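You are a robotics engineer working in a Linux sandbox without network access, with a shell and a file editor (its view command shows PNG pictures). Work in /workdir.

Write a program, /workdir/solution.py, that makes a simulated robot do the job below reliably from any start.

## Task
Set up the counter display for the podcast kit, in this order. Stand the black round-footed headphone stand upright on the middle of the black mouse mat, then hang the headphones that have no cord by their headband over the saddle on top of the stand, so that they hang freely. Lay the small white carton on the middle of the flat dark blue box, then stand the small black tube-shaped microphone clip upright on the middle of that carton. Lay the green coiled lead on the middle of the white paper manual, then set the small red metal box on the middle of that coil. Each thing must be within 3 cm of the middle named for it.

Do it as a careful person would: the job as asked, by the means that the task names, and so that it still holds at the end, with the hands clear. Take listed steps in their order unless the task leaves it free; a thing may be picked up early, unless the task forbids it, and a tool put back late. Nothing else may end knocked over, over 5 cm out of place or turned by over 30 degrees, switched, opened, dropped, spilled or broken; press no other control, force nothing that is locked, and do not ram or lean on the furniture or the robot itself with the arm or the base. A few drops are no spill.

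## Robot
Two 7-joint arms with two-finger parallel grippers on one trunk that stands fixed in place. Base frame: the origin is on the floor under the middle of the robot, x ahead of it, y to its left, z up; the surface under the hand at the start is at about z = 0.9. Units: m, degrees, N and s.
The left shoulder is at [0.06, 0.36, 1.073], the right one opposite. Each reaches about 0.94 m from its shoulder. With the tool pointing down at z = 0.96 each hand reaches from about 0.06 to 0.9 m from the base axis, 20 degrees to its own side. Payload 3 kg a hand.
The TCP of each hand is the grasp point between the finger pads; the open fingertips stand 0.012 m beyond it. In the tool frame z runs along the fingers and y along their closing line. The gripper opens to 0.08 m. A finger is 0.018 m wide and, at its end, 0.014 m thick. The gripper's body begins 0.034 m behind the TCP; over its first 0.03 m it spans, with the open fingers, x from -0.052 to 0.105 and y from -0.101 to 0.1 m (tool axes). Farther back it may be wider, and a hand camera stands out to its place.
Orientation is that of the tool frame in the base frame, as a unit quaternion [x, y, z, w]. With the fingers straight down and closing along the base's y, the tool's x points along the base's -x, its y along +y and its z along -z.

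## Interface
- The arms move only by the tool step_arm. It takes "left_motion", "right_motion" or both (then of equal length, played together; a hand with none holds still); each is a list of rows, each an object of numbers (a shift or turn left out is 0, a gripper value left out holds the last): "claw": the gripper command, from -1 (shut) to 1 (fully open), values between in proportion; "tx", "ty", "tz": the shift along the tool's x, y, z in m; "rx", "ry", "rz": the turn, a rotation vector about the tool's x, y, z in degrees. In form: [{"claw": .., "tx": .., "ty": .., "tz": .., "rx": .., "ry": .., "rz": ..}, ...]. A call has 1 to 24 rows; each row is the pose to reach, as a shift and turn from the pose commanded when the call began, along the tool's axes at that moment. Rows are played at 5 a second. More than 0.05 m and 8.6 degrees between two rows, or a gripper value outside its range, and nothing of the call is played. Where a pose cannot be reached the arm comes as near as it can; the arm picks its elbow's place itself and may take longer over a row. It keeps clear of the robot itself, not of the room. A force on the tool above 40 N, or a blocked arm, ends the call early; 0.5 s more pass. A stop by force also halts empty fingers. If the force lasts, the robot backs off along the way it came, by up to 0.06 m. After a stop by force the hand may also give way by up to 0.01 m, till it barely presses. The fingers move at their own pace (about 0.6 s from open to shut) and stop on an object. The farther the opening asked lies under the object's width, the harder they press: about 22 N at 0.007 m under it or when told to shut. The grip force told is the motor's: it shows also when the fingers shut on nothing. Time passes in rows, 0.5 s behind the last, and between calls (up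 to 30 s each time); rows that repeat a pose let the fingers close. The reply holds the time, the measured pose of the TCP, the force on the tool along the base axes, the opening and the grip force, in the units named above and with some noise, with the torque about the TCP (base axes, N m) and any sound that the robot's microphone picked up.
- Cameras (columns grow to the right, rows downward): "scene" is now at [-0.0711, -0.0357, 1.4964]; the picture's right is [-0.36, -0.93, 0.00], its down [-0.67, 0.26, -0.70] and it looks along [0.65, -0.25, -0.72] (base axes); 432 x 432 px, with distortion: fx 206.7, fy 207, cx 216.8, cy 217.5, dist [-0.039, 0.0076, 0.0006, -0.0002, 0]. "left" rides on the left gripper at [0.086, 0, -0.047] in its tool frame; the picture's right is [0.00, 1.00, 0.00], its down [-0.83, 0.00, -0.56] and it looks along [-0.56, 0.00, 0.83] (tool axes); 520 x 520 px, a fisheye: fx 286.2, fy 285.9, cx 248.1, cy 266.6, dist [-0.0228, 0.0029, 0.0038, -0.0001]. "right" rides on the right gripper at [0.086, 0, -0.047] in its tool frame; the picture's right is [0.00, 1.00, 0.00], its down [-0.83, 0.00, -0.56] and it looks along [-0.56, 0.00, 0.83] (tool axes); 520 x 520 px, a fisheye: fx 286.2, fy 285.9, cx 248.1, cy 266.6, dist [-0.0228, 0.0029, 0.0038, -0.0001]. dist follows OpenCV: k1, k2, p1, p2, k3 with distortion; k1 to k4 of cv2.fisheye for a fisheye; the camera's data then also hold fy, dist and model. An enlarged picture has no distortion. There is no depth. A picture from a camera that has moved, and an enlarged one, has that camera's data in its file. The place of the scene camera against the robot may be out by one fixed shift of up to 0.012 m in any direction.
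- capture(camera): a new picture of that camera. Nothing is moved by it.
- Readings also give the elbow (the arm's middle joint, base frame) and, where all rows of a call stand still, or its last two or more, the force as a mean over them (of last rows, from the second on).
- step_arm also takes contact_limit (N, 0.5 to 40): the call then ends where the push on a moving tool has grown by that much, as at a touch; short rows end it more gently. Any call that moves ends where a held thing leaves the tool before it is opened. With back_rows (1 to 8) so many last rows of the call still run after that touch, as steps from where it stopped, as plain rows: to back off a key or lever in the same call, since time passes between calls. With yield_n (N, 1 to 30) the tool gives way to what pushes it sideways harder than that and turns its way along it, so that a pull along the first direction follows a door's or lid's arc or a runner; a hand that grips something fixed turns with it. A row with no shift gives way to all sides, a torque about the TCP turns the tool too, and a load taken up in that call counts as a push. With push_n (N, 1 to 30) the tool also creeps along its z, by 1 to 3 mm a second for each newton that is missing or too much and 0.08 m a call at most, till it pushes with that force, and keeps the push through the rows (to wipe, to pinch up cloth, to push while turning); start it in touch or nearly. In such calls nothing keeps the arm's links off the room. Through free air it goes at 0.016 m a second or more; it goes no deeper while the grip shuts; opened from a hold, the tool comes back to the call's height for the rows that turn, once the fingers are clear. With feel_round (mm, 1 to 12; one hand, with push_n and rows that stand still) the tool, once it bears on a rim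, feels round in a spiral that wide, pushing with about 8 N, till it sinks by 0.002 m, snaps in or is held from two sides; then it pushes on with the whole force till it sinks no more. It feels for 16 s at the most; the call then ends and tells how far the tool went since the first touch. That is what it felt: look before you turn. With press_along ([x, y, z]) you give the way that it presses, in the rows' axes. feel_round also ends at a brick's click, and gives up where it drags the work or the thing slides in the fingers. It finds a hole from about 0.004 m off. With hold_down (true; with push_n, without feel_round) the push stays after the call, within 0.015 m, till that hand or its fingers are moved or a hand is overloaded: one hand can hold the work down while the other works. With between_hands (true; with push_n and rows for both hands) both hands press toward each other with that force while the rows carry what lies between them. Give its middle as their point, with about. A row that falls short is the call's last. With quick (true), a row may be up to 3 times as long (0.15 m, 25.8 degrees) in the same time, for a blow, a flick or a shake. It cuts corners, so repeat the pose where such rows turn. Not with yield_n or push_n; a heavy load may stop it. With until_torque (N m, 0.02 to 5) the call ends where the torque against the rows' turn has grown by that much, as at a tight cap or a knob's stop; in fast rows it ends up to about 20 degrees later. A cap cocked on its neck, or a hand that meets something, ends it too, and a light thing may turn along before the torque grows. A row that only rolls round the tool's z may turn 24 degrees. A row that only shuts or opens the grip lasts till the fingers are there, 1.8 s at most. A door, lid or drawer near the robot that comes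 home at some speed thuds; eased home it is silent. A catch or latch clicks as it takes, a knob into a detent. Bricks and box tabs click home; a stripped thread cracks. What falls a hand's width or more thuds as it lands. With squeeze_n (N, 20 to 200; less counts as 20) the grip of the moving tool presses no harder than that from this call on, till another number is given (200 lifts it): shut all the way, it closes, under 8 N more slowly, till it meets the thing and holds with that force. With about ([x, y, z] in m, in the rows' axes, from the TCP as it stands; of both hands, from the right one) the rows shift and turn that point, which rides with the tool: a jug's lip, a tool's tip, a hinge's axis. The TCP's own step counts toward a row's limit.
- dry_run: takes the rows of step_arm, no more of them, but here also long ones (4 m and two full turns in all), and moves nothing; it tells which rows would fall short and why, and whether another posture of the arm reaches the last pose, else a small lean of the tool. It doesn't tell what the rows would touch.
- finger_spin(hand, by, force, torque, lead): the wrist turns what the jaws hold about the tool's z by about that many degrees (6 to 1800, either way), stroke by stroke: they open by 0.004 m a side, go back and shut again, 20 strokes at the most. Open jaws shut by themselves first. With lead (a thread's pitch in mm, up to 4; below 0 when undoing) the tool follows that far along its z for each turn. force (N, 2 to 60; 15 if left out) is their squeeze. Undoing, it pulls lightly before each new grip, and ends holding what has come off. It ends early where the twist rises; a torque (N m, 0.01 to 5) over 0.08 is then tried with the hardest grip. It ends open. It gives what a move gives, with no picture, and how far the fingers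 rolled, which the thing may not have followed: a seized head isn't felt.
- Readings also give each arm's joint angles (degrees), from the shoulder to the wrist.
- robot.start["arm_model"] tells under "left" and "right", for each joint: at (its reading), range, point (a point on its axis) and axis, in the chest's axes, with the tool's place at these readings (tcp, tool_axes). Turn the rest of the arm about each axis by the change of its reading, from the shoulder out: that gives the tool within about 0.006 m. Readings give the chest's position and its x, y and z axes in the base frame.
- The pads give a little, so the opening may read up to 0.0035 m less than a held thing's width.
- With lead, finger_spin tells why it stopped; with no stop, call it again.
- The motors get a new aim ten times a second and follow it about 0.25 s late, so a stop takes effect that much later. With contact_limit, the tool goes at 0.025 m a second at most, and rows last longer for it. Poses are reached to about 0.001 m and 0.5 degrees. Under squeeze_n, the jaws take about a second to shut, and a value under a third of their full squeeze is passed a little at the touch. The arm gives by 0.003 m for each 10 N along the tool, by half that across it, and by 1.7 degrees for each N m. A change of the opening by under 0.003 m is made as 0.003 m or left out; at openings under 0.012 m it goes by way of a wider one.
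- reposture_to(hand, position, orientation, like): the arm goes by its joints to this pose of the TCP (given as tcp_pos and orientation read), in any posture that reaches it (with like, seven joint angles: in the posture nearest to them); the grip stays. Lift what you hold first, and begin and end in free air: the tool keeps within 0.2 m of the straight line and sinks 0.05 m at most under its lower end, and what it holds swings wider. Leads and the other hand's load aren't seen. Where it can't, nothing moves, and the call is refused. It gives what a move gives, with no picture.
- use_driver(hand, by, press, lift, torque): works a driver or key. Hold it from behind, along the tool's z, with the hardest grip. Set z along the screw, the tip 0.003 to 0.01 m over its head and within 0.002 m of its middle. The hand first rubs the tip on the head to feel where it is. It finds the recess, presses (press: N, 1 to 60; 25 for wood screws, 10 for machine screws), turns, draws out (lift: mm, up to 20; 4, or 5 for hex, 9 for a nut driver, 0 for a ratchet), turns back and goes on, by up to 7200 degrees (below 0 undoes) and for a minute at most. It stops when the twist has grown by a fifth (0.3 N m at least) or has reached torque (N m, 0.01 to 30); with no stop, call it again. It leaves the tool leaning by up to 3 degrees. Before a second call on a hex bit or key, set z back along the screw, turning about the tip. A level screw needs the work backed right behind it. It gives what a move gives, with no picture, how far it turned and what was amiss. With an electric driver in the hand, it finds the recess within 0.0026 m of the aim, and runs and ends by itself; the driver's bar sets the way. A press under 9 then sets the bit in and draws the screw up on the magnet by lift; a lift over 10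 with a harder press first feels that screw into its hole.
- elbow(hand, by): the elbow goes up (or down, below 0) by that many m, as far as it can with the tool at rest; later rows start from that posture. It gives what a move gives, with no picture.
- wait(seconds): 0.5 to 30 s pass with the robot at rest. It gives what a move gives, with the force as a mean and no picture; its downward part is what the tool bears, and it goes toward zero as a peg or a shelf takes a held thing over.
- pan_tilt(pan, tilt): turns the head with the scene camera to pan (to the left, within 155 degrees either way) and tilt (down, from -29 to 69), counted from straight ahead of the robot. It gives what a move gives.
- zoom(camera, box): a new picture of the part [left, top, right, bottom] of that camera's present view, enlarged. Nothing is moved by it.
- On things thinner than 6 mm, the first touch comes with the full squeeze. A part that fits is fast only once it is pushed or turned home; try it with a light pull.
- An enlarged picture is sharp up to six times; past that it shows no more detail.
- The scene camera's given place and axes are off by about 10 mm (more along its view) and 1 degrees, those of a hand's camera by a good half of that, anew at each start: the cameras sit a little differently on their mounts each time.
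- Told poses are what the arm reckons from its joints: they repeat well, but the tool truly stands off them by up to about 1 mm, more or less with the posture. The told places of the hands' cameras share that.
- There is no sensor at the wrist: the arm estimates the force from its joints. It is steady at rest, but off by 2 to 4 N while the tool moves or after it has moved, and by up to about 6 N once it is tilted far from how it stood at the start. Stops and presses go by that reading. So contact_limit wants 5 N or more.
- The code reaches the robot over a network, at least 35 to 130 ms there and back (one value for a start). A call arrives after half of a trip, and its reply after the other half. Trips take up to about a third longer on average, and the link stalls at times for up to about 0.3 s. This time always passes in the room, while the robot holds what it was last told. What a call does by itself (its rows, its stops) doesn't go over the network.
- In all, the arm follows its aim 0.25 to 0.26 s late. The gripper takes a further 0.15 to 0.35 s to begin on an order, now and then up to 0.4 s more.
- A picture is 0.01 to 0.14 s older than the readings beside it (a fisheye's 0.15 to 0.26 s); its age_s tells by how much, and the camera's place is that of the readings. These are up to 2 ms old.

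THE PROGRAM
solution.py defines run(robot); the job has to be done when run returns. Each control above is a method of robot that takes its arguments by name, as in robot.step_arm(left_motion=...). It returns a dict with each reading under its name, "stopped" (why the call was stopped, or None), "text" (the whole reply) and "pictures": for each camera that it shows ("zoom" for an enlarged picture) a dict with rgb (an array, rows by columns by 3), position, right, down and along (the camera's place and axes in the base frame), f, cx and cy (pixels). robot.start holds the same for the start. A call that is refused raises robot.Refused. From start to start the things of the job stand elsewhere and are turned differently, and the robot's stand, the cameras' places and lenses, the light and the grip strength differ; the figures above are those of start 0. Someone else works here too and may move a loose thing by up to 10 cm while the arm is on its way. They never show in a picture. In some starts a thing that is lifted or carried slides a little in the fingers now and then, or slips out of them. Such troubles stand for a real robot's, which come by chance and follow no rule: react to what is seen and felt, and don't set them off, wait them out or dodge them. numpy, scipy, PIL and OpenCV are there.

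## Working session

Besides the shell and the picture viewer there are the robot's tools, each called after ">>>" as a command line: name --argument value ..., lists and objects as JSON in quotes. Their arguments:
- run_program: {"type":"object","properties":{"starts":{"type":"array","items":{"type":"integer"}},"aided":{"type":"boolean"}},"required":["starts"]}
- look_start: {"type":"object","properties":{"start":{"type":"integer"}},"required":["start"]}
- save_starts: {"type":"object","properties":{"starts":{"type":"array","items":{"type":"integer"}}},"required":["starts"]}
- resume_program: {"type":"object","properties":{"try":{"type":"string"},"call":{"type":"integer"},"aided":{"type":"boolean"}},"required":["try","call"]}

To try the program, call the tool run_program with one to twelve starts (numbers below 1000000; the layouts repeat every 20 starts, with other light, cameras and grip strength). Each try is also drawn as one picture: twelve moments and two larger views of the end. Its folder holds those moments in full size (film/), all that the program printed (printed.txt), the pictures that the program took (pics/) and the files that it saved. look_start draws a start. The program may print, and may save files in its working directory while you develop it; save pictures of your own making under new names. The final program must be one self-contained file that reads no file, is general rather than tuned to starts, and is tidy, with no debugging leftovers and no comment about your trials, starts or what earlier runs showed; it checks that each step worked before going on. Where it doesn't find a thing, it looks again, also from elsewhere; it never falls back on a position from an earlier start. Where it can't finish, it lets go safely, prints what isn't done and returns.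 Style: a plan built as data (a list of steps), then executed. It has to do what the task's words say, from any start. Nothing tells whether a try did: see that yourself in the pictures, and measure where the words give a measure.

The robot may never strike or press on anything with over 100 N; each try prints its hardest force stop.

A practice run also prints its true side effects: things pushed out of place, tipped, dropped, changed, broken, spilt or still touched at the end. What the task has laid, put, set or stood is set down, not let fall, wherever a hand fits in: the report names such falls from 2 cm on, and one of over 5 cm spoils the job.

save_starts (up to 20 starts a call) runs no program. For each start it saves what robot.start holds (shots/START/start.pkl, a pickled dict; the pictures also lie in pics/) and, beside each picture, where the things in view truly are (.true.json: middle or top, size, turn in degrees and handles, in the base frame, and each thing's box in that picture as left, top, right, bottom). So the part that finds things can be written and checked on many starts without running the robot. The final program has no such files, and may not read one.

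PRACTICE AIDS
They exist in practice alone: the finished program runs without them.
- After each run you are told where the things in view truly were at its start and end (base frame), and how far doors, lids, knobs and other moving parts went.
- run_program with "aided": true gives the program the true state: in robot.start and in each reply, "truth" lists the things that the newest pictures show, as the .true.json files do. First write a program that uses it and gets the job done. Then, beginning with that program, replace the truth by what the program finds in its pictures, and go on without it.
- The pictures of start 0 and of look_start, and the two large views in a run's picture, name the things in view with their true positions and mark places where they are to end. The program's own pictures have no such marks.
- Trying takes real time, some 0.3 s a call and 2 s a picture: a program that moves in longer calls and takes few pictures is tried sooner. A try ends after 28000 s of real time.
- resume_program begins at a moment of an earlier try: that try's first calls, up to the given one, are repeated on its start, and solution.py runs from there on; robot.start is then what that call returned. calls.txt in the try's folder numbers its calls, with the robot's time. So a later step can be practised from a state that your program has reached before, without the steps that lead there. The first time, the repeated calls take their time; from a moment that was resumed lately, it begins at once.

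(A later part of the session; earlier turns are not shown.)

```bash
cd /workdir/dev; wc -l parts/*; ls ../runs | tail -20; ./sm 021_start27 021_start30
```

```text
   216 parts/p1_geometry.py
   293 parts/p2_kit.py
   377 parts/p3_vision.py
   158 parts/p4_arm.py
   450 parts/p5_planner.py
   205 parts/p6_body.py
   322 parts/p7_worker.py
    26 parts/p8_plan.py
  2047 total
014_start8
015_start16
016_start6
017_start14
017_start16
017_start17
017_start3
018_start10
018_start12
018_start7
019_start18
019_start19
019_start25
019_start37
020_start13
020_start15
020_start32
021_start27
021_start30
021_start35
== 021_start27
#9 CHOOSE stand -> mat right cost 0.0/0.6 lean 0 h 3
#27 CHOOSE headphones -> stand right cost 0.0/0.7 lean 0 h 2
#36 PRACTICE DROP headphones
#40 PRINT hang the headphones over the stand's saddle: headphones slipped in the fingers
#44 LOCATE headphones q 0.95 v 3 at [ 0.455 -0.4 0.94 ] y27 t99 ERR 3 0 -5 a2 (tilt 93)
#44 CHOOSE headphones -> stand right cost 1.4/3.3 lean 24 h 10
#55 held headphones q 0.51 n 32 moved 0 mm 0 at [ 0.382 -0.234 1.051] y-150 t0 ERR -5 7 3 a-3 (tilt 8)
#55 follow stand q 0.78 n 35 moved 3 mm 0 at [ 0.342 -0.167 1.014] y29 t0 ERR -3 4 0 a1 (tilt 0)
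#57 held headphones q 0.48 n 35 moved 0 mm 0 at [ 0.342 -0.168 1.053] y-150 t0 ERR -6 7 3 a-3 (tilt 8)
#57 follow stand q 0.66 n 17 moved 0 mm 0 at [ 0.342 -0.167 1.014] y29 t0 ERR -3 4 0 a1 (tilt 0)
#65 CHOOSE carton -> blue box right cost 0.1/2.3 lean 14 h 3
#74 PRACTICE DROP carton
#78 PRINT lay the carton on the blue box: carton slipped in the fingers
#82 LOCATE carton q 0.99 v 3 at [ 0.705 -0.198 0.966] y22 t26 ERR 0 1 2 a-1 (tilt 27)
#82 PRINT hang the headphones over the stand's saddle: no way to move the headphones
#85 PRINT hang the headphones over the stand's saddle: no way to move the headphones
#88 PRINT hang the headphones over the stand's saddle: no way to move the headphones
#91 PRINT hang the headphones over the stand's saddle: no way to move the headphones
#94 PRINT hang the headphones over the stand's saddle: no way to move the headphones
#97 PRINT hang the headphones over the stand's saddle: no way to move the headphones
#100 PRINT hang the headphones over the stand's saddle: no way to move the headphones
#103 CHOOSE carton -> blue box right cost 0.5/2.6 lean 26 h 5
#110 follow carton q 0.70 n 52 moved 1 mm 0 at [ 0.705 -0.199 0.965] y22 t26 ERR 0 0 1 a-1 (tilt 27)
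#121 CHOOSE clip -> carton right cost 0.1/3.0 lean 0 h 13
#131 PRACTICE DROP clip
#135 PRINT stand the microphone clip on the carton: clip slipped in the fingers
#139 LOCATE clip q 0.95 v 3 at [ 0.62 -0.19 0.919] y19 t89 ERR 0 0 1 a0 (tilt 79)
#139 CHOOSE clip -> counter right cost 1.6/3.8 lean 15 h 3
#146 follow clip q 0.74 n 27 moved 0 mm 0 at [ 0.621 -0.189 0.918] y12 t90 ERR 1 1 0 a0 (tilt 79)
#149 held clip q 0.68 n 23 moved 3 mm 4 at [ 0.63 -0.031 0.94 ] y16 t91 ERR 1 0 17 a0 (tilt 68)
#157 CHOOSE clip -> carton right cost 0.2/2.8 lean 14 h 3
#167 held clip q 0.71 n 12 moved 0 mm 0 at [ 0.747 -0.328 1.068] y18 t0 ERR 0 1 1 a0 (tilt 3)
#167 follow carton q 0.78 n 18 moved 0 mm 0 at [ 0.748 -0.328 0.981] y48 t0 ERR 0 2 1 a0 (tilt 0)
#175 CHOOSE coil -> manual right cost 0.0/0.3 lean 0 h 3
#184 PRACTICE DROP coil
#188 PRINT lay the coiled lead on the manual: coil slipped in the fingers
#192 LOCATE coil q 0.93 v 3 at [ 0.538 -0.699 0.916] y-65 t0 ERR 3 1 -6 a-4 (tilt 6)
#192 CHOOSE coil -> manual right cost 0.0/0.2 lean 0 h 3
#202 held coil q 0.74 n 138 moved 0 mm 0 at [ 0.452 -0.706 0.948] y-57 t1 ERR -2 2 -4 a1 (tilt 3)
#210 CHOOSE red box -> coil right cost 1.3/2.6 lean 30 h 3
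#219 PRACTICE DROP red box
#223 PRINT set the red box on the coil: red box slipped in the fingers
#227 LOCATE red box q 0.95 v 3 at [ 0.482 -0.603 0.927] y97 t0 ERR 0 1 -3 a9 (tilt 29)
#227 CHOOSE red box -> coil right cost 0.6/1.5 lean 0 h 5
#231 follow red box q 0.78 n 62 moved 1 mm 1 at [ 0.483 -0.605 0.926] y89 t0 ERR 1 -1 -4 a2 (tilt 29)
#234 follow red box q 0.69 n 56 moved 1 mm 3 at [ 0.484 -0.606 0.927] y92 t0 ERR 2 -2 -3 a4 (tilt 29)
#237 held red box q 0.65 n 35 moved 0 mm 0 at [ 0.456 -0.705 0.975] y96 t1 ERR 0 -2 -3 a0 (tilt 28)
#245 REVIEWED 1 17 2 1 3 4
== 021_start30
#9 CHOOSE stand -> mat left cost 0.0/1.1 lean 0 h 3
#28 CHOOSE headphones -> stand right cost 0.0/0.9 lean 0 h 3
#37 PRACTICE DROP headphones
#41 PRINT hang the headphones over the stand's saddle: headphones slipped in the fingers
#45 LOCATE headphones q 0.93 v 3 at [ 0.543 -0.277 0.939] y33 t99 ERR 3 1 -7 a2 (tilt 92)
#45 follow red box LOST q 0.52 n 111 moved 0 mm 0 at [ 0.622 -0.354 0.912] y62 t0 ERR 0 0 0 a-1 (tilt 0)
#45 LOCATE red box LOST q 0.54 v 3 at [ 0.622 -0.354 0.912] y62 t0 ERR 0 0 0 a-1 (tilt 0)
#47 LOCATE red box LOST q 0.65 v 4 at [ 0.622 -0.354 0.912] y62 t0 ERR 0 0 0 a-1 (tilt 0)
#49 LOCATE red box q 0.69 v 5 at [ 0.622 -0.355 0.912] y63 t0 ERR 0 -1 0 a0 (tilt 0)
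#49 CHOOSE headphones -> stand right cost 1.4/5.7 lean 24 h 13
#56 follow headphones q 0.68 n 55 moved 1 mm 0 at [ 0.54 -0.276 0.937] y30 t100 ERR 0 2 -9 a-1 (tilt 92)
#60 held headphones q 0.53 n 30 moved 0 mm 0 at [ 0.467 -0.102 1.051] y-143 t0 ERR -6 7 0 a0 (tilt 8)
#60 follow stand q 0.70 n 24 moved 0 mm 0 at [ 0.422 -0.041 1.014] y36 t0 ERR -1 -1 0 a-1 (tilt 0)
#62 held headphones q 0.46 n 28 moved 0 mm 0 at [ 0.422 -0.042 1.052] y-143 t0 ERR -6 7 0 a0 (tilt 8)
#62 follow stand q 0.65 n 17 moved 0 mm 0 at [ 0.422 -0.041 1.014] y36 t0 ERR -1 -1 0 a-1 (tilt 0)
#70 CHOOSE carton -> blue box left cost 0.2/1.5 lean 15 h 3
#79 PRACTICE DROP carton
#83 PRINT lay the carton on the blue box: carton slipped in the fingers
#87 LOCATE carton q 0.97 v 3 at [0.731 0.03 0.931] y96 t0 ERR 3 1 -4 a4 (tilt 90)
#87 PRINT hang the headphones over the stand's saddle: no way to move the headphones
#90 PRINT hang the headphones over the stand's saddle: no way to move the headphones
#93 PRINT hang the headphones over the stand's saddle: no way to move the headphones
#96 PRINT hang the headphones over the stand's saddle: no way to move the headphones
#99 PRINT hang the headphones over the stand's saddle: no way to move the headphones
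#102 PRINT hang the headphones over the stand's saddle: no way to move the headphones
#105 PRINT hang the headphones over the stand's saddle: no way to move the headphones
#108 CHOOSE carton -> blue box right cost 0.9/1.4 lean 0 h 3
#110 follow carton q 0.78 n 92 moved 6 mm 2 at [0.728 0.031 0.928] y94 t0 ERR 0 2 -7 a3 (tilt 90)
#112 follow carton q 0.74 n 92 moved 1 mm 0 at [0.729 0.03 0.928] y95 t0 ERR 1 1 -7 a3 (tilt 90)
#115 follow carton q 0.46 n 30 moved 0 mm 0 at [0.729 0.03 0.928] y95 t0 ERR 1 1 -7 a3 (tilt 90)
#118 PRINT lay the carton on the blue box: the fingers did not close on the carton as they should
#122 CHOOSE carton -> blue box right cost 0.8/1.4 lean 0 h 3
#132 PRINT lay the carton on the blue box: the fingers did not close on the carton as they should
#136 CHOOSE carton -> blue box right cost 1.1/1.9 lean 15 h 3
#138 follow carton q 0.73 n 92 moved 5 mm 2 at [0.729 0.031 0.928] y94 t0 ERR 1 1 -7 a3 (tilt 90)
#140 follow carton q 0.74 n 92 moved 2 mm 0 at [0.731 0.032 0.927] y94 t0 ERR 3 2 -8 a2 (tilt 90)
#146 PRINT lay the carton on the blue box: the fingers did not close on the carton as they should
#150 CHOOSE carton -> blue box right cost 1.5/2.1 lean 0 h 3
#152 follow carton q 0.79 n 92 moved 4 mm 2 at [0.729 0.032 0.928] y94 t0 ERR 1 1 -7 a2 (tilt 90)
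#154 follow carton q 0.75 n 92 moved 1 mm 0 at [0.73 0.032 0.928] y94 t0 ERR 2 1 -7 a2 (tilt 90)
#157 follow carton q 0.58 n 28 moved 0 mm 0 at [0.73 0.032 0.928] y94 t0 ERR 2 1 -7 a2 (tilt 90)
#160 PRINT lay the carton on the blue box: the fingers did not close on the carton as they should
#164 CHOOSE carton -> blue box right cost 1.6/2.1 lean 0 h 3
#174 PRINT lay the carton on the blue box: the fingers did not close on the carton as they should
#178 CHOOSE carton -> blue box right cost 1.9/2.4 lean 7 h 3
#188 PRINT lay the carton on the blue box: the fingers did not close on the carton as they should
#192 CHOOSE carton -> blue box right cost 1.8/2.6 lean 15 h 3
#194 follow carton q 0.74 n 92 moved 5 mm 3 at [0.727 0.036 0.929] y92 t0 ERR -1 2 -6 a1 (tilt 90)
#196 follow carton q 0.74 n 92 moved 3 mm 1 at [0.73 0.036 0.927] y94 t0 ERR 2 2 -8 a2 (tilt 90)
#202 PRINT lay the carton on the blue box: the fingers did not close on the carton as they should
#206 CHOOSE carton -> blue box right cost 2.1/2.7 lean 15 h 3
#208 follow carton q 0.72 n 92 moved 5 mm 2 at [0.728 0.036 0.928] y94 t0 ERR 1 1 -7 a3 (tilt 90)
#216 PRINT lay the carton on the blue box: the fingers did not close on the carton as they should
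#220 CHOOSE coil -> manual right cost 0.0/0.2 lean 0 h 3
#229 PRACTICE DROP coil
#233 PRINT lay the coiled lead on the manual: coil slipped in the fingers
#237 LOCATE coil q 0.89 v 3 at [ 0.556 -0.73 0.916] y28 t0 ERR 1 -1 -5 a-7 (tilt 6)
#237 follow coil LOST q 0.90 n 864 moved 0 mm 1 at [ 0.556 -0.73 0.916] y29 t0 ERR 1 -1 -5 a-6 (tilt 6)
#237 LOCATE coil q 0.89 v 3 at [ 0.556 -0.73 0.916] y28 t0 ERR 1 -1 -5 a-7 (tilt 6)
#239 LOCATE coil q 0.91 v 4 at [ 0.556 -0.729 0.917] y30 t0 ERR 1 0 -4 a-5 (tilt 6)
#239 CHOOSE coil -> manual right cost 0.3/0.5 lean 0 h 3
#241 follow coil q 0.77 n 249 moved 2 mm 1 at [ 0.556 -0.728 0.916] y31 t0 ERR 1 1 -5 a-5 (tilt 6)
#257 CHOOSE red box -> coil right cost 0.0/1.2 lean 0 h 7
#267 PRACTICE DROP red box
#271 PRINT set the red box on the coil: red box slipped in the fingers
#275 LOCATE red box q 0.93 v 3 at [ 0.502 -0.646 0.913] y70 t0 ERR 4 -2 -9 a5 (tilt 16)
#275 CHOOSE red box -> coil right cost 1.0/2.2 lean 0 h 7
#277 follow red box q 0.78 n 62 moved 5 mm 3 at [ 0.498 -0.649 0.913] y67 t0 ERR 0 -5 -9 a3 (tilt 16)
#279 follow red box q 0.78 n 62 moved 4 mm 1 at [ 0.496 -0.652 0.914] y66 t0 ERR -2 -8 -8 a2 (tilt 16)
#285 held red box q 0.78 n 18 moved 0 mm 0 at [ 0.448 -0.757 0.975] y61 t2 ERR 0 -3 -9 a2 (tilt 13)
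#293 follow coil LOST q 0.75 n 619 moved 1 mm 0 at [ 0.45 -0.757 0.929] y34 t2 ERR 0 2 3 a-1 (tilt 2)
#293 LOCATE coil q 0.76 v 3 at [ 0.45 -0.757 0.929] y34 t2 ERR 0 2 3 a-1 (tilt 2)
#295 LOCATE coil q 0.80 v 4 at [ 0.45 -0.758 0.928] y34 t2 ERR 0 1 2 a-1 (tilt 2)
#296 PRINT NOT DONE: lay the carton on the blue box
#296 PRINT NOT DONE: stand the microphone clip on the carton
#295 REVIEWED 0 21 inf inf 4 2
```

```bash
cd /workdir/dev; cat parts/p7_worker.py parts/p8_plan.py
```

```text
# ------------------------------------------------------------------------------------------------
# Doing the work
# ------------------------------------------------------------------------------------------------

TRIES = 9  # transfers begun for one step, at the most
CENTRED = 0.015  # a thing that is farther from its place is set down anew
ALLOWED = 0.027  # the same for one that bears another, or that has had all its tries
OVERSHOOT = 0.012  # how far below its expected place a thing is lowered in search of a touch


class Worker:
    """Carries out steps, and checks each of them."""

    def __init__(self, robot):
        self.body = Body(robot)
        self.figure, self.eyes = self.body.figure, Eyes(self.body)
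        self.world = self.planner = None

    # Looking about

    def survey(self):
        """Finds the counter and the things, from where the hands start and from further places."""
        eyes = self.eyes
        views = [eyes.view_of(self.body.robot.start["pictures"][camera], camera) for camera in CAMERAS]
        jaws = eyes.jaws_in(views)

        def add_view(hand):
            views.extend(eyes.look(hand))
            jaws.extend(eyes.jaws_in(views[-1:]))

        with contextlib.suppress(Trouble):
            self.body.follow("right", LOOKOUTS["right"])
        add_view("right")
        eyes.find_counter(views, jaws)
        self.world, self.planner = eyes.world, Planner(eyes.world, self.figure)
        for hand, places in (("right", PARKS), ("left", LOOKOUTS), ("left", PARKS)):
            with contextlib.suppress(Trouble):
                self.go(hand, self.planner.posture_at(hand, places[hand]))
                add_view(hand)
        views.extend(eyes.look("scene"))
        eyes.find_all(views, jaws)
        self.find_lost(views)

    def review(self):
        """Brings all things up to date by all cameras, with the hands out of the way."""
        self.clear_hands()
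        views = self.eyes.look(*CAMERAS)
        lost = [thing for thing in self.world.things.values() if thing.lost]
        for thing in lost:
            self.eyes.locate(thing, views)
        for thing in self.world.others(None):
            self.eyes.follow(thing, views, PLAIN if thing in lost else SURE)
        self.find_lost(views)

    def find_lost(self, views):
        """Looks for the lost things in these views, and for the unclear ones from further places."""
        lost = [thing for thing in self.world.things.values() if thing.lost]
        unclear = [thing for thing in lost if self.eyes.locate(thing, views) < PLAIN]
        for thing in unclear:
            thing.lost, more = True, list(views)
            for hand, lookouts in self.lookouts_for(thing) if thing.misses < 2 else ():
                with contextlib.suppress(Trouble):
                    self.park(OTHER[hand])
                    self.go(hand, self.planner.posture_at(hand, lookouts))
                    more += self.eyes.look(hand)
                if self.eyes.locate(thing, more) > LIKELY:
                    break
            else:
                thing.misses += 1

    def lookouts_for(self, thing):
        """Hands, each with poses to look from: at the thing's last place, then all over the counter."""
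        places = [(self.world.front + 0.33, y) for y in (-0.65, -0.3, 0.1, 0.45)]
        if thing.pose is not None:
            places.insert(0, thing.middle()[:2])
        return [("left" if y > -0.1 else "right",
                 [shift(x, y, z) @ turn("z", yaw) @ shift(-0.1) @ POINTING_DOWN
                  for z in (1.22, 1.32) for yaw in (0, -40, 40)]) for x, y in places]

    # Moving an empty arm

    def go(self, hand, posture):
        way = None if posture is None else self.planner.transit(hand, posture)
        if way is None:
            raise Trouble(f"the {hand} arm has no clear way")
        for stop in way:
            self.body.reposture(hand, stop)

    def park(self, hand):
        """Takes an arm out of the way; where that fails, once more from a little higher up."""
        park = self.planner.parks[hand]
        if np.abs(self.figure.postures[hand] - park).max() > np.radians(15):
            try:
                self.go(hand, park)
            except Trouble:
                self.body.follow(hand, [raised(self.figure.tools[hand], ABOVE)])
                self.go(hand, park)

    def clear_hands(self):
        for hand in HANDS:
            with contextlib.suppress(Trouble):
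                self.park(hand)

    # Working through the plan

    def offset(self, step):
        """How far the step's thing is from its place; infinite if it does not rest on its base."""
        thing, base = self.world.things[step.thing], self.world.things[step.base]
        if thing.lost or base.lost or thing.held_by:
            return np.inf
        place = inverse(base.pose) @ thing.pose
        rests = tilt(place) < 15 and abs(place[2, 3] - step.height) < 0.01 and tilt(base.pose) < 15
        return length(place[:2, 3]) if rests else np.inf

    def pending(self, plan, tries):
        """The steps that are still to be done and can be, in their order."""
        things = self.world.things
        steps, unfit = [], {name for name, thing in things.items() if thing.lost}
        for step in plan:
            bears = any(later.base == step.thing and np.isfinite(self.offset(later)) for later in plan)
            final = bears or tries[step] >= TRIES
            if self.offset(step) < (ALLOWED if final else 0 if things[step.thing].fell else CENTRED):
                continue
            if final or unfit & {step.thing, step.base}:
                unfit.add(step.thing)
            else:
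                steps.append(step)
        return steps

    def execute(self, plan):
        """Makes one transfer after another, each followed by a review, until nothing is pending."""
        tries = dict.fromkeys(plan, 0)
        while steps := self.pending(plan, tries):
            tries[steps[0]] += 1
            try:
                self.transfer(*self.choose(steps))
            except Trouble as trouble:
                print(f"{steps[0].words}: {trouble}")
            self.review()

    def choose(self, steps):
        """The next thing to move, its base (None for the counter) and the transfer."""
        step = steps[0]
        thing, base = self.world.things[step.thing], self.world.things[step.base]
        early = self.planner.early_move(steps)
        if early:
            return early[0], None, early[1]
        goals = self.planner.goals(step, steps[1:])
        direct = self.planner.transfer(thing, base, goals)
        cost = direct.cost - goals[0].cost if direct else np.inf
        staged = self.planner.staging(step) if cost > EASY else None
        if staged and staged.cost + (1 if tilt(staged.goal.pose) < 45 else 3) < cost:
            return thing, None, staged
        if direct is None:
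            raise Trouble(f"no way to move the {thing.name}")
        return thing, base, direct

    def transfer(self, thing, base, transfer):
        """Takes a thing and sets it down on its base; puts it back where that cannot be done."""
        hold, planned = transfer.hold, transfer.goal
        anchor = np.eye(4) if base is None else inverse(base.pose)

        def goal():
            change = anchor if base is None else base.pose @ anchor
            return Goal(change @ planned.pose, change[:3, :3] @ planned.entry)

        self.approach(thing, hold)
        origin = thing.pose
        self.take(thing, hold)
        try:
            self.deliver(thing, base, transfer, goal)
            self.release(thing, hold.grip.opening, goal().pose)
        finally:
            if thing.held_by:
                self.put_back(thing, hold.grip, origin)

    # Taking

    def aim(self, thing, hold, demanded):
        """The tool's pose at the grip, by a close look at the thing; and the view taken."""
        views = self.eyes.look(hold.hand)
        self.eyes.follow(thing, views, demanded)
        tool = min((thing.pose @ turn("z", spin) @ hold.grip.tool
                    for spin in range(0, 360, thing.kind.symmetry)), key=lambda tool: gap(tool, hold.tool)[1])
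        distance, angle = gap(tool, hold.tool)
        if thing.lost or distance > 0.015 or angle > 12:
            raise Trouble(f"{thing.name} not where it was")
        return tool, views

    def approach(self, thing, hold):
        """Brings the open hand round the thing, correcting its aim by each look on the way."""
        hand, arm = hold.hand, self.figure.arms[hold.hand]
        self.park(OTHER[hand])
        posture = hold.posture
        for tool in way_to(hold.tool)[1:]:
            posture = arm.toward(posture, tool, 4)
        self.go(hand, posture)
        tool, views = self.aim(thing, hold, LIKELY)
        self.eyes.check_others(thing, views)
        try:
            self.body.follow(hand, [backed(tool, HOVER)], hold.grip.opening)
            tool, _ = self.aim(thing, hold, LIKELY)
            self.body.follow(hand, [backed(tool, HOVER - 0.012)])
            if self.body.feel(hand, tool, 0.005):
                if gap(self.figure.tools[hand], tool)[0] > 0.006:
                    shun(hold.grip, thing.kind)
                    raise Trouble(f"the fingers met something on their way to the {thing.name}")
                self.body.follow(hand, [backed(self.figure.tools[hand], 0.002)])
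            distance, angle = gap(self.aim(thing, hold, GONE)[0], self.figure.tools[hand])
            if distance > 0.01 or angle > 10:
                raise Trouble(f"{thing.name} not between the fingers")
        except Trouble:
            self.body.follow(hand, way_to(tool)[1:])
            raise

    def take(self, thing, hold):
        hand = hold.hand
        self.body.set_jaws(hand, 0)
        tool = self.figure.tools[hand]
        if abs(self.figure.widths[hand] - hold.grip.width) > 0.006:
            shun(hold.grip, thing.kind)
            self.body.set_jaws(hand, hold.grip.opening)
            self.body.follow(hand, way_to(tool)[1:])
            raise Trouble(f"the fingers did not close on the {thing.name} as they should")
        nominals = [inverse(hold.grip.tool) @ turn("z", spin) for spin in range(0, 360, thing.kind.symmetry)]
        nominal = min(nominals, key=lambda in_hand: gap(tool @ in_hand, thing.pose)[1])
        slid = (inverse(tool) @ thing.pose - nominal)[:3, 3] * [1, 0, 1]
        thing.held_by, thing.pose = hand, tool @ moved(nominal, slid)

    # Carrying and setting down

    @contextlib.contextmanager
    def holding(self, thing):
        """Has a held thing go with the hand, and checks by the fingers that it is still held."""
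        hand = thing.held_by
        in_hand, width = inverse(self.figure.tools[hand]) @ thing.pose, self.figure.widths[hand]
        try:
            yield hand
        except Trouble:
            self.body.call("wait", seconds=1)
            raise
        finally:
            thing.pose = self.figure.tools[hand] @ in_hand
            if abs(self.figure.widths[hand] - width) > min(0.007, width / 2):
                self.let_go(thing)
                raise Trouble(f"{thing.name} slipped in the fingers")

    def carry(self, thing, route, step=0.03):
        with self.holding(thing) as hand:
            self.body.follow(hand, route, step=step)

    def route_to(self, thing, grip, goal):
        hand = thing.held_by
        hold = Hold(hand, grip, self.figure.tools[hand], self.figure.postures[hand])
        return self.planner.route(thing, hold, goal, 30)[0]

    def tool_for(self, thing, pose):
        """The tool's pose that brings the held thing to this pose."""
        return pose @ inverse(thing.pose) @ self.figure.tools[thing.held_by]

    def watch(self, thing, base):
        """Looks whether the held thing has slid, and whether its base is still in its place."""
        views = self.eyes.look(thing.held_by)
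        self.eyes.follow_held(thing, views)
        if base:
            self.eyes.follow(base, views, LIKELY)
            if base.lost:
                self.eyes.locate(base, self.eyes.look(*CAMERAS))
            if base.lost:
                raise Trouble(f"{base.name} not where it was")

    def deliver(self, thing, base, transfer, goal):
        """Carries the held thing to its goal and lowers it until it rests there."""
        spare_route = transfer.route
        for _ in range(4):
            aimed = goal()
            route, spare_route = self.route_to(thing, transfer.hold.grip, aimed) or spare_route, None
            if route is None:
                raise Trouble(f"no clear way for the {thing.name}")
            self.carry(thing, route)
            self.watch(thing, base)
            if aimed.entry.any() and gap(goal().pose, aimed.pose)[0] < 0.015:
                over = self.tool_for(thing, raised(goal().pose, CLEAR))
                self.carry(thing, [moved(over, goal().entry), over], step=0.015)
                self.watch(thing, base)
            if gap(goal().pose, aimed.pose)[0] < 0.015 and self.lower(thing, goal().pose):
                return
        raise Trouble(f"{thing.name} not coming to rest on the place meant")

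    def lower(self, thing, pose):
        """Lowers the held thing until it touches; tells whether that was at the height of the pose."""
        self.carry(thing, [self.tool_for(thing, raised(pose, CLEAR - 0.006))])
        with self.holding(thing) as hand:
            touched = self.body.feel(hand, self.tool_for(thing, raised(pose, -OVERSHOOT)), 0.002)
        return touched and thing.pose[2, 3] < pose[2, 3] + 0.014

    def release(self, thing, opening, seat):
        """Opens the hand and draws it away from the thing."""
        hand = thing.held_by
        self.body.set_jaws(hand, opening)
        thing.held_by, thing.seat, thing.fell, thing.alarms = None, seat, False, 0
        thing.pose = thing.seated()
        self.body.follow(hand, way_to(self.figure.tools[hand])[1:], step=0.03)

    def put_back(self, thing, grip, origin):
        """Sets a held thing down where it was taken from, or else where it is."""
        with contextlib.suppress(Trouble):
            route = self.route_to(thing, grip, Goal(raised(origin, 0.02)))
            if route:
                self.carry(thing, route)
        if thing.held_by:
            self.let_go(thing)

    def let_go(self, thing):
        """Sets down whatever the fingers still have of the thing, and draws the hand away."""
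        hand = thing.held_by
        thing.held_by, thing.lost, thing.fell, thing.alarms = None, True, True, 0
        if self.figure.widths[hand] > 0.003:
            way_down = thing.kind.bottom(thing.pose) - COUNTER_TOP + OVERSHOOT
            self.body.feel(hand, raised(self.figure.tools[hand], -way_down), 0.004)
            self.body.set_jaws(hand, min(self.figure.widths[hand] + 0.02, FULL_OPENING))
        self.body.follow(hand, way_to(self.figure.tools[hand])[1:], step=0.03)
# ------------------------------------------------------------------------------------------------
# The job
# ------------------------------------------------------------------------------------------------

PLAN = [
    Step("stand the headphone stand on the mouse mat", "stand", "mat", height=0.003),
    Step("hang the headphones over the stand's saddle", "headphones", "stand", height=0.022,
         turns=(0, 180), entry=(0, -0.075, 0)),
    Step("lay the carton on the blue box", "carton", "blue box", height=0.05, crosswise=0.6),
    Step("stand the microphone clip on the carton", "clip", "carton", height=0.06),
    Step("lay the coiled lead on the manual", "coil", "manual", height=0.008),
    Step("set the red box on the coil", "red box", "coil", height=0.028, turns=(25, 155, 205, 335)),
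]


def run(robot):
    worker = Worker(robot)
    try:
        worker.survey()
        worker.execute(PLAN)
        worker.clear_hands()
    except Trouble as trouble:
        print("stopped:", trouble)
    for step in PLAN:
        done = worker.world is not None and worker.offset(step) < ALLOWED
        print("done:" if done else "NOT DONE:", step.words)
```

```bash
cd /workdir/dev; cat parts/p2_kit.py
```

```text
# ------------------------------------------------------------------------------------------------
# The things and the room
# ------------------------------------------------------------------------------------------------

COUNTER_TOP = 0.9
COUNTER_DEPTH = 0.65
WALL_TOP = 1.315
FLAT = 0.01  # things lower than this are hardly in the way
FULL_OPENING = 0.08
POINTING_DOWN = turn("y", 180)
UPRIGHT = np.eye(4)
UP = np.array([0, 0, 1.0])


@dataclass
class Grip:
    """A way to hold a thing: the tool in the thing's frame, and the jaws' width and opening."""
    tool: np.ndarray
    width: float
    opening: float
    cost: float
    fits: bool = None


def pinches(point, closing, width, opening, cost=0.0, cants=(0,)):
    """The grips at a point that close along a line (or canted against it), from all sides of it."""
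    across = unit(np.array(closing, float))
    along = unit(np.cross(across, np.cross(across, [0, 0, 1] if abs(across[2]) < 0.9 else [0, 1, 0])))
    tool = shift(*point)
    tool[:3, :3] = np.c_[np.cross(across, along), across, along]
    return [Grip(tool @ turn("z", flip) @ turn("y", lean) @ turn("x", cant), width, opening,
                 cost + abs(cant) / 6)
            for flip in (0, 180) for lean in range(0, 360, 15) for cant in cants]


def leeway(give):
    """How far a fit may move a thing along and about the base axes, if it may tilt by `give`."""
    return np.array([0.02, 0.02, 0.0005 + 0.0015 * give, give, give, 15])


class Kind:
    """What is known beforehand of a thing.

    looks: its parts by colour, the chief colour first; symmetry: the turn about its upright axis
    that leaves it unchanged; twins: the turns that leave it looking much the same; fallen: the
    other ways in which it can rest; unseen: its parts of no telling colour; roughness: how loosely
    the model follows its outline; bevel: how far inside the model's its outline lies; give: how
    far it may lie off level, in degrees; axle: for a thing that would roll over if it were set
    down upright, the height of the line along its x axis about which it does so.
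    """

    def __init__(self, looks, symmetry, grips=(), twins=(), fallen=(), unseen=(), roughness=1.0,
                 bevel=0.0005, give=0.3, axle=None):
        self.looks = {colour: Solid(parts) for colour, parts in looks.items()}
        self.colour = next(iter(looks))
        self.solid = Solid(sum(looks.values(), []) + list(unseen))
        self.symmetry, self.grips, self.roughness, self.bevel = symmetry, list(grips), roughness, bevel
        self.twins, self.axle = twins, axle
        self.height = self.solid.corners[:, 2].max()
        self.spread = leeway(give)
        self.rests = [UPRIGHT] + [self.grounded(rest) for rest in fallen]
        self.steady = self.rests[-1] if axle else UPRIGHT
        self.search_cell = float(np.clip(self.solid.radius / 15, 0.004, 0.007))
        self.search_reach = int((self.solid.radius + 0.02) / self.search_cell)
        self.templates = {}

    def grounded(self, rest):
        return moved(rest, -np.r_[self.middle(rest)[:2], self.bottom(rest)])

    def bottom(self, pose):
        return carry(pose, self.solid.corners)[:, 2].min()

    def middle(self, pose):
        return carry(pose, self.solid.centre[None])[..., 0, :]

    def yaws(self, rest, step):
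        return np.arange(0, self.symmetry if rest is UPRIGHT else 360, step)

    def slices(self, rest):
        """Level cuts through the thing's chief colour, as heights with templates to search by."""
        if id(rest) not in self.templates:
            look, cell = self.looks[self.colour], self.search_cell
            top = carry(rest, look.corners)[:, 2].max()
            count = int(np.ceil(top / 0.04))
            steps = np.arange(-self.search_reach, self.search_reach + 1) * cell
            cuts = []
            for low in np.arange(count) * top / count:
                heights = np.arange(low + 0.001, low + top / count, 0.004)
                grid = np.stack(np.meshgrid(steps, steps, heights, indexing="ij"), -1)
                solid = look.distance(carry(inverse(rest), grid.reshape(-1, 3)), 0.005) < 0.002
                solid = solid.reshape(grid.shape[:3])
                if solid.any():
                    inside = solid.any(2).astype(np.float32)
                    away = cv2.distanceTransform(np.uint8(1 - inside), cv2.DIST_L2, 3) * cell
                    ring = ((away > 0.004) & (away < 0.02)).astype(np.float32)
                    cuts.append((np.average(heights, weights=solid.sum((0, 1))), np.sqrt(inside.sum()),
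                                 inside / inside.sum() - ring / ring.sum()))
            total = 2 * sum(weight for _, weight, _ in cuts)
            self.templates[id(rest)] = [(height, cut * weight / total) for height, weight, cut in cuts]
        return self.templates[id(rest)]


def stand_kind():
    parts = [drum(0.124, 0.009, (0, 0, 0.0045)), drum(0.01, 0.206, (0, 0.056, 0.111)),
             span((-0.013, -0.023, 0.2135), (0.013, 0.063, 0.221))]
    grips = pinches((0, 0.004, 0.217), (1, 0, 0), 0.026, 0.06)
    return Kind({"dark": parts}, 360, grips, bevel=0.0003)


def headphones_kind():
    underside = np.array([(0.014, 0.199), (0.042, 0.1865), (0.063, 0.1655), (0.072, 0.142)])
    dark, silver = [block((0.031, 0.0365, 0.009), (0, 0, 0.2035))], []
    for side in (-1, 1):
        for start, end in zip(underside, underside[1:]):
            way = unit(end - start)
            x, z = (start + end) / 2 + 0.0045 * np.array([-way[1], way[0]])
            slope = np.degrees(np.arctan2(-way[1], way[0]))
            dark.append(block((length(end - start) + 0.003, 0.0365, 0.009), (side * x, 0, z),
                              "y", side * slope))
        dark += [drum(0.095, 0.022, (side * 0.047, 0, 0.048), "x"),
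                 block((0.007, 0.024, 0.04), (side * 0.08, 0, 0.092))]
        silver += [drum(0.092, 0.016, (side * 0.066, 0, 0.048), "x"),
                   drum(0.062, 0.011, (side * 0.0795, 0, 0.048), "x"),
                   block((0.011, 0.04, 0.04), (side * 0.083, 0, 0.13))]
    grips = pinches((0, 0, 0.205), (0, 1, 0), 0.036, 0.065)
    grips += [replace(grip, tool=backed(grip.tool, 0.02)) for side in (-1, 1)
              for grip in pinches((side * 0.0605, 0, 0.048), (1, 0, 0), 0.049, 0.07, 1.0)]
    return Kind({"dark": dark}, 180, grips, fallen=[turn("x", 100.5)], unseen=silver, roughness=1.3,
                bevel=0.001, axle=0.048)


def clip_kind():
    parts = [drum(0.0225, 0.03, (0, 0, 0.015)), drum(0.0365, 0.04, (0, 0, 0.05))]
    grips = [grip for yaw in range(0, 180, 30)
             for grip in pinches((0, 0, 0.053), turn("z", yaw)[:3, 0], 0.037, 0.065)]
    grips += [Grip(backed(grip.tool, 0.007), 0.037, 0.052, cost)
              for yaw, cost in ((0, 0.7), (-12, 1.5), (12, 1.5))
              for grip in pinches((0, 0, 0.053), turn("z", yaw)[:3, 0], 0.037, 0.052)]
    grips += [replace(grip, tool=backed(grip.tool, 0.005))
              for grip in pinches((0, 0, 0.012), (1, 0, 0), 0.023, 0.045, 2.5)]
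    return Kind({"dark": parts}, 1, grips, fallen=[turn("x", 90)])


def coil_kind():
    radii = np.array([0.054, 0.0625])
    angles = np.radians(np.arange(0, 361, 20) + 10)
    ring = np.c_[np.cos(angles), np.sin(angles)] * radii
    green, grips = [], []
    for start, end in zip(ring, ring[1:]):
        way = end - start
        green.append(block((length(way) + 0.002, 0.013, 0.024), (*(start + end) / 2, 0.015),
                           "z", np.degrees(np.arctan2(way[1], way[0]))))
    for degrees, opening, outward, cost in ((90, 0.034, 0, 0), (-90, 0.034, 0, 0.3),
                                            (25, 0.028, 0.0015, 1.2), (155, 0.028, 0.0015, 1.2)):
        spot = turn("z", degrees)[:2, 0]
        across = unit(spot / radii)
        grips += pinches((*(spot * radii + outward * across), 0.022), (*across, 0), 0.018, opening, cost,
                         (0, -10, 10))
    dark, silver = [], []
    for side in (-1, 1):
        dark += [block((0.021, 0.0125, 0.03), (side * 0.049, 0, 0.015)),
                 drum(0.021, 0.033, (side * 0.0105, -0.0065, 0.015), "y")]
        silver.append(drum(0.017, 0.015, (side * 0.0105, 0.0175, 0.015), "y"))
    return Kind({"green": green, "dark": dark, "white": silver}, 360, grips, twins=range(30, 360, 30),
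                roughness=1.5, bevel=0.001)


def box_kind(colour, size, grips=(), bevel=0.0015, **more):
    return Kind({colour: [block(size, (0, 0, size[2] / 2))]}, 180, grips, bevel=bevel, **more)


def red_box_kind():
    grips = [grip for x, z, cost in ((0, 0.018, 0), (0, 0.025, 0.6), (-0.018, 0.021, 1), (0.018, 0.021, 1))
             for grip in pinches((x, 0, z), (0, 1, 0), 0.052, 0.072, cost, (0, -10, 10))]
    return box_kind("red", (0.08, 0.052, 0.024), grips)


def carton_kind():
    grips = [grip for y, cost in ((0, 0), (-0.015, 0.8), (0.015, 0.8))
             for grip in pinches((0, y, 0.047), (1, 0, 0), 0.07, FULL_OPENING, cost, (0, -8, 8))]
    return box_kind("white", (0.07, 0.16, 0.06), grips)


KINDS = {
    "blue box": box_kind("blue", (0.14, 0.2, 0.05)),
    "red box": red_box_kind(),
    "coil": coil_kind(),
    "manual": box_kind("white", (0.21, 0.15, 0.008), bevel=0.001, give=3),
    "carton": carton_kind(),
    "mixer": box_kind("slate", (0.22, 0.22, 0.034), unseen=[block((0.19, 0.19, 0.02), (0, 0, 0.044))],
                      roughness=2),
    "headphones": headphones_kind(),
    "mat": box_kind("dark", (0.197, 0.165, 0.003), bevel=0.001),
    "stand": stand_kind(),
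    "clip": clip_kind(),
}
OPEN_PADS = Kind({"dark": [span((-0.011, side * 0.0405, -0.0045), (0.007, side * 0.05, 0.011))
                           for side in (-1, 1)]}, 180, roughness=0.4, bevel=0)


@dataclass(eq=False)
class Thing:
    """A thing as it is known. seat: a pose that gives the height and the way in which it rests;
    lost: it is not at its pose any more, and has not been seen elsewhere; fell: it slipped, and
    has not been set down since; alarms: how often it was doubted at this place; misses: how often
    it was searched for in vain."""
    name: str
    kind: Kind
    pose: np.ndarray = None
    seat: np.ndarray = None
    held_by: str = None
    lost: bool = True
    fell: bool = False
    alarms: int = 0
    misses: int = 0

    def middle(self):
        return self.kind.middle(self.pose)

    def seated(self):
        """Its seat, slid and turned to where the thing is."""
        pose = turn("z", heading(self.pose @ inverse(self.seat))) @ self.seat
        return moved(pose, (self.middle() - self.kind.middle(pose)) * [1, 1, 0])


# The counter, its back wall with what is fixed to it, the flight case and the microphone boom, as
# they stand from the counter's front right corner; each with how far its place can be trusted.
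ROOM = [(Solid(parts, spacing=0.5), trust) for trust, parts in (
    (8.0, [span((0, 0, 0.5), (COUNTER_DEPTH, 2.6, COUNTER_TOP))]),
    (1.5, [span((COUNTER_DEPTH, 0, 0.5), (0.9, 2.6, WALL_TOP))]),
    (1.0, [span((0.62, 0.08, 1.21), (0.7, 0.61, WALL_TOP)), span((0.56, 0.03, 1.16), (0.7, 0.17, 1.42))]),
    (0.8, [block((0.28, 0.17, 0.27), (-0.173, 0.176, 1.08), "z", 12)]),
    (1.0, [rod((-0.122, 1.572, 1.15), (-0.122, 1.572, 1.24), 0.035),
           rod((-0.122, 1.59, 1.22), (-0.122, 1.852, 1.45), 0.035),
           rod((-0.122, 1.852, 1.45), (-0.122, 2.21, 1.28), 0.035)]))]


class World:
    """The things, and the room about the counter, placed by the counter's front right corner."""

    def __init__(self, front, right):
        self.front, self.right, self.back = front, right, front + COUNTER_DEPTH
        self.things = {name: Thing(name, kind) for name, kind in KINDS.items()}
        self.corner = shift(front, right, 0)

    def others(self, thing):
        return [other for other in self.things.values() if other is not thing and not other.lost]

    def bounds(self, margin=0.0):
        """The ranges of x and y on the counter in which things of the job are looked for."""
        return np.array([[self.front + margin, self.back - margin], [self.right + margin, 0.8]])

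    def floors(self, thing, bounds):
        """The tops on which the thing may rest within these ranges of x and y: heights and ranges."""
        floors = [(COUNTER_TOP, bounds)]
        for other in self.others(thing):
            corners = carry(other.pose, other.kind.solid.corners)
            shared = np.c_[np.maximum(corners.min(0)[:2], bounds[:, 0]),
                           np.minimum(corners.max(0)[:2], bounds[:, 1])]
            bears = (FLAT < other.kind.height < 0.065
                     and other.kind.solid.radius > 0.8 * thing.kind.solid.half[0])
            if bears and not other.held_by and (np.diff(shared) > 0.01).all():
                deck = carry(other.pose, other.kind.looks[other.kind.colour].corners)[:, 2].max()
                floors.append((corners[:, 2].max(), shared))
                if floors[-1][0] > deck + 0.01:
                    floors.append((deck, shared))
        return floors

    def bedded(self, thing, pose):
        """The pose, lifted onto any flat thing that lies under its middle."""
        middle, lift = thing.kind.middle(pose), 0
        for other in self.others(thing):
            if other.kind.height < FLAT:
                top = middle[2] + 1 - other.kind.solid.depth(other.pose, middle + UP, -UP[None])[0]
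                lift = max(lift, top - thing.kind.bottom(pose))
        return raised(pose, lift)

    def has_room(self, thing, pose):
        """Whether the thing could be at this pose without being sunk in the counter or another thing."""
        return thing.kind.bottom(pose) > COUNTER_TOP - 0.006 and all(
            thing.kind.solid.gaps_to(other.kind.solid, inverse(other.pose) @ pose[None], 0.001)[0] > -0.012
            for other in self.others(thing))

    def ends_on_counter(self, origin, rays):
        """Which rays end on the counter or on its back wall."""
        with np.errstate(divide="ignore", invalid="ignore"):
            top = origin + rays * ((COUNTER_TOP - origin[2]) / rays[:, 2])[:, None]
            wall = origin + rays * ((self.back - origin[0]) / rays[:, 0])[:, None]
        on_top = ((rays[:, 2] < 0) & (top[:, 0] > self.front + 0.012) & (top[:, 0] < self.back)
                  & (top[:, 1] > self.right + 0.012))
        on_wall = ((rays[:, 0] > 0) & (wall[:, 2] > COUNTER_TOP) & (wall[:, 2] < WALL_TOP - 0.1)
                   & (wall[:, 1] > self.right + 0.012))
        return on_top | on_wall
```

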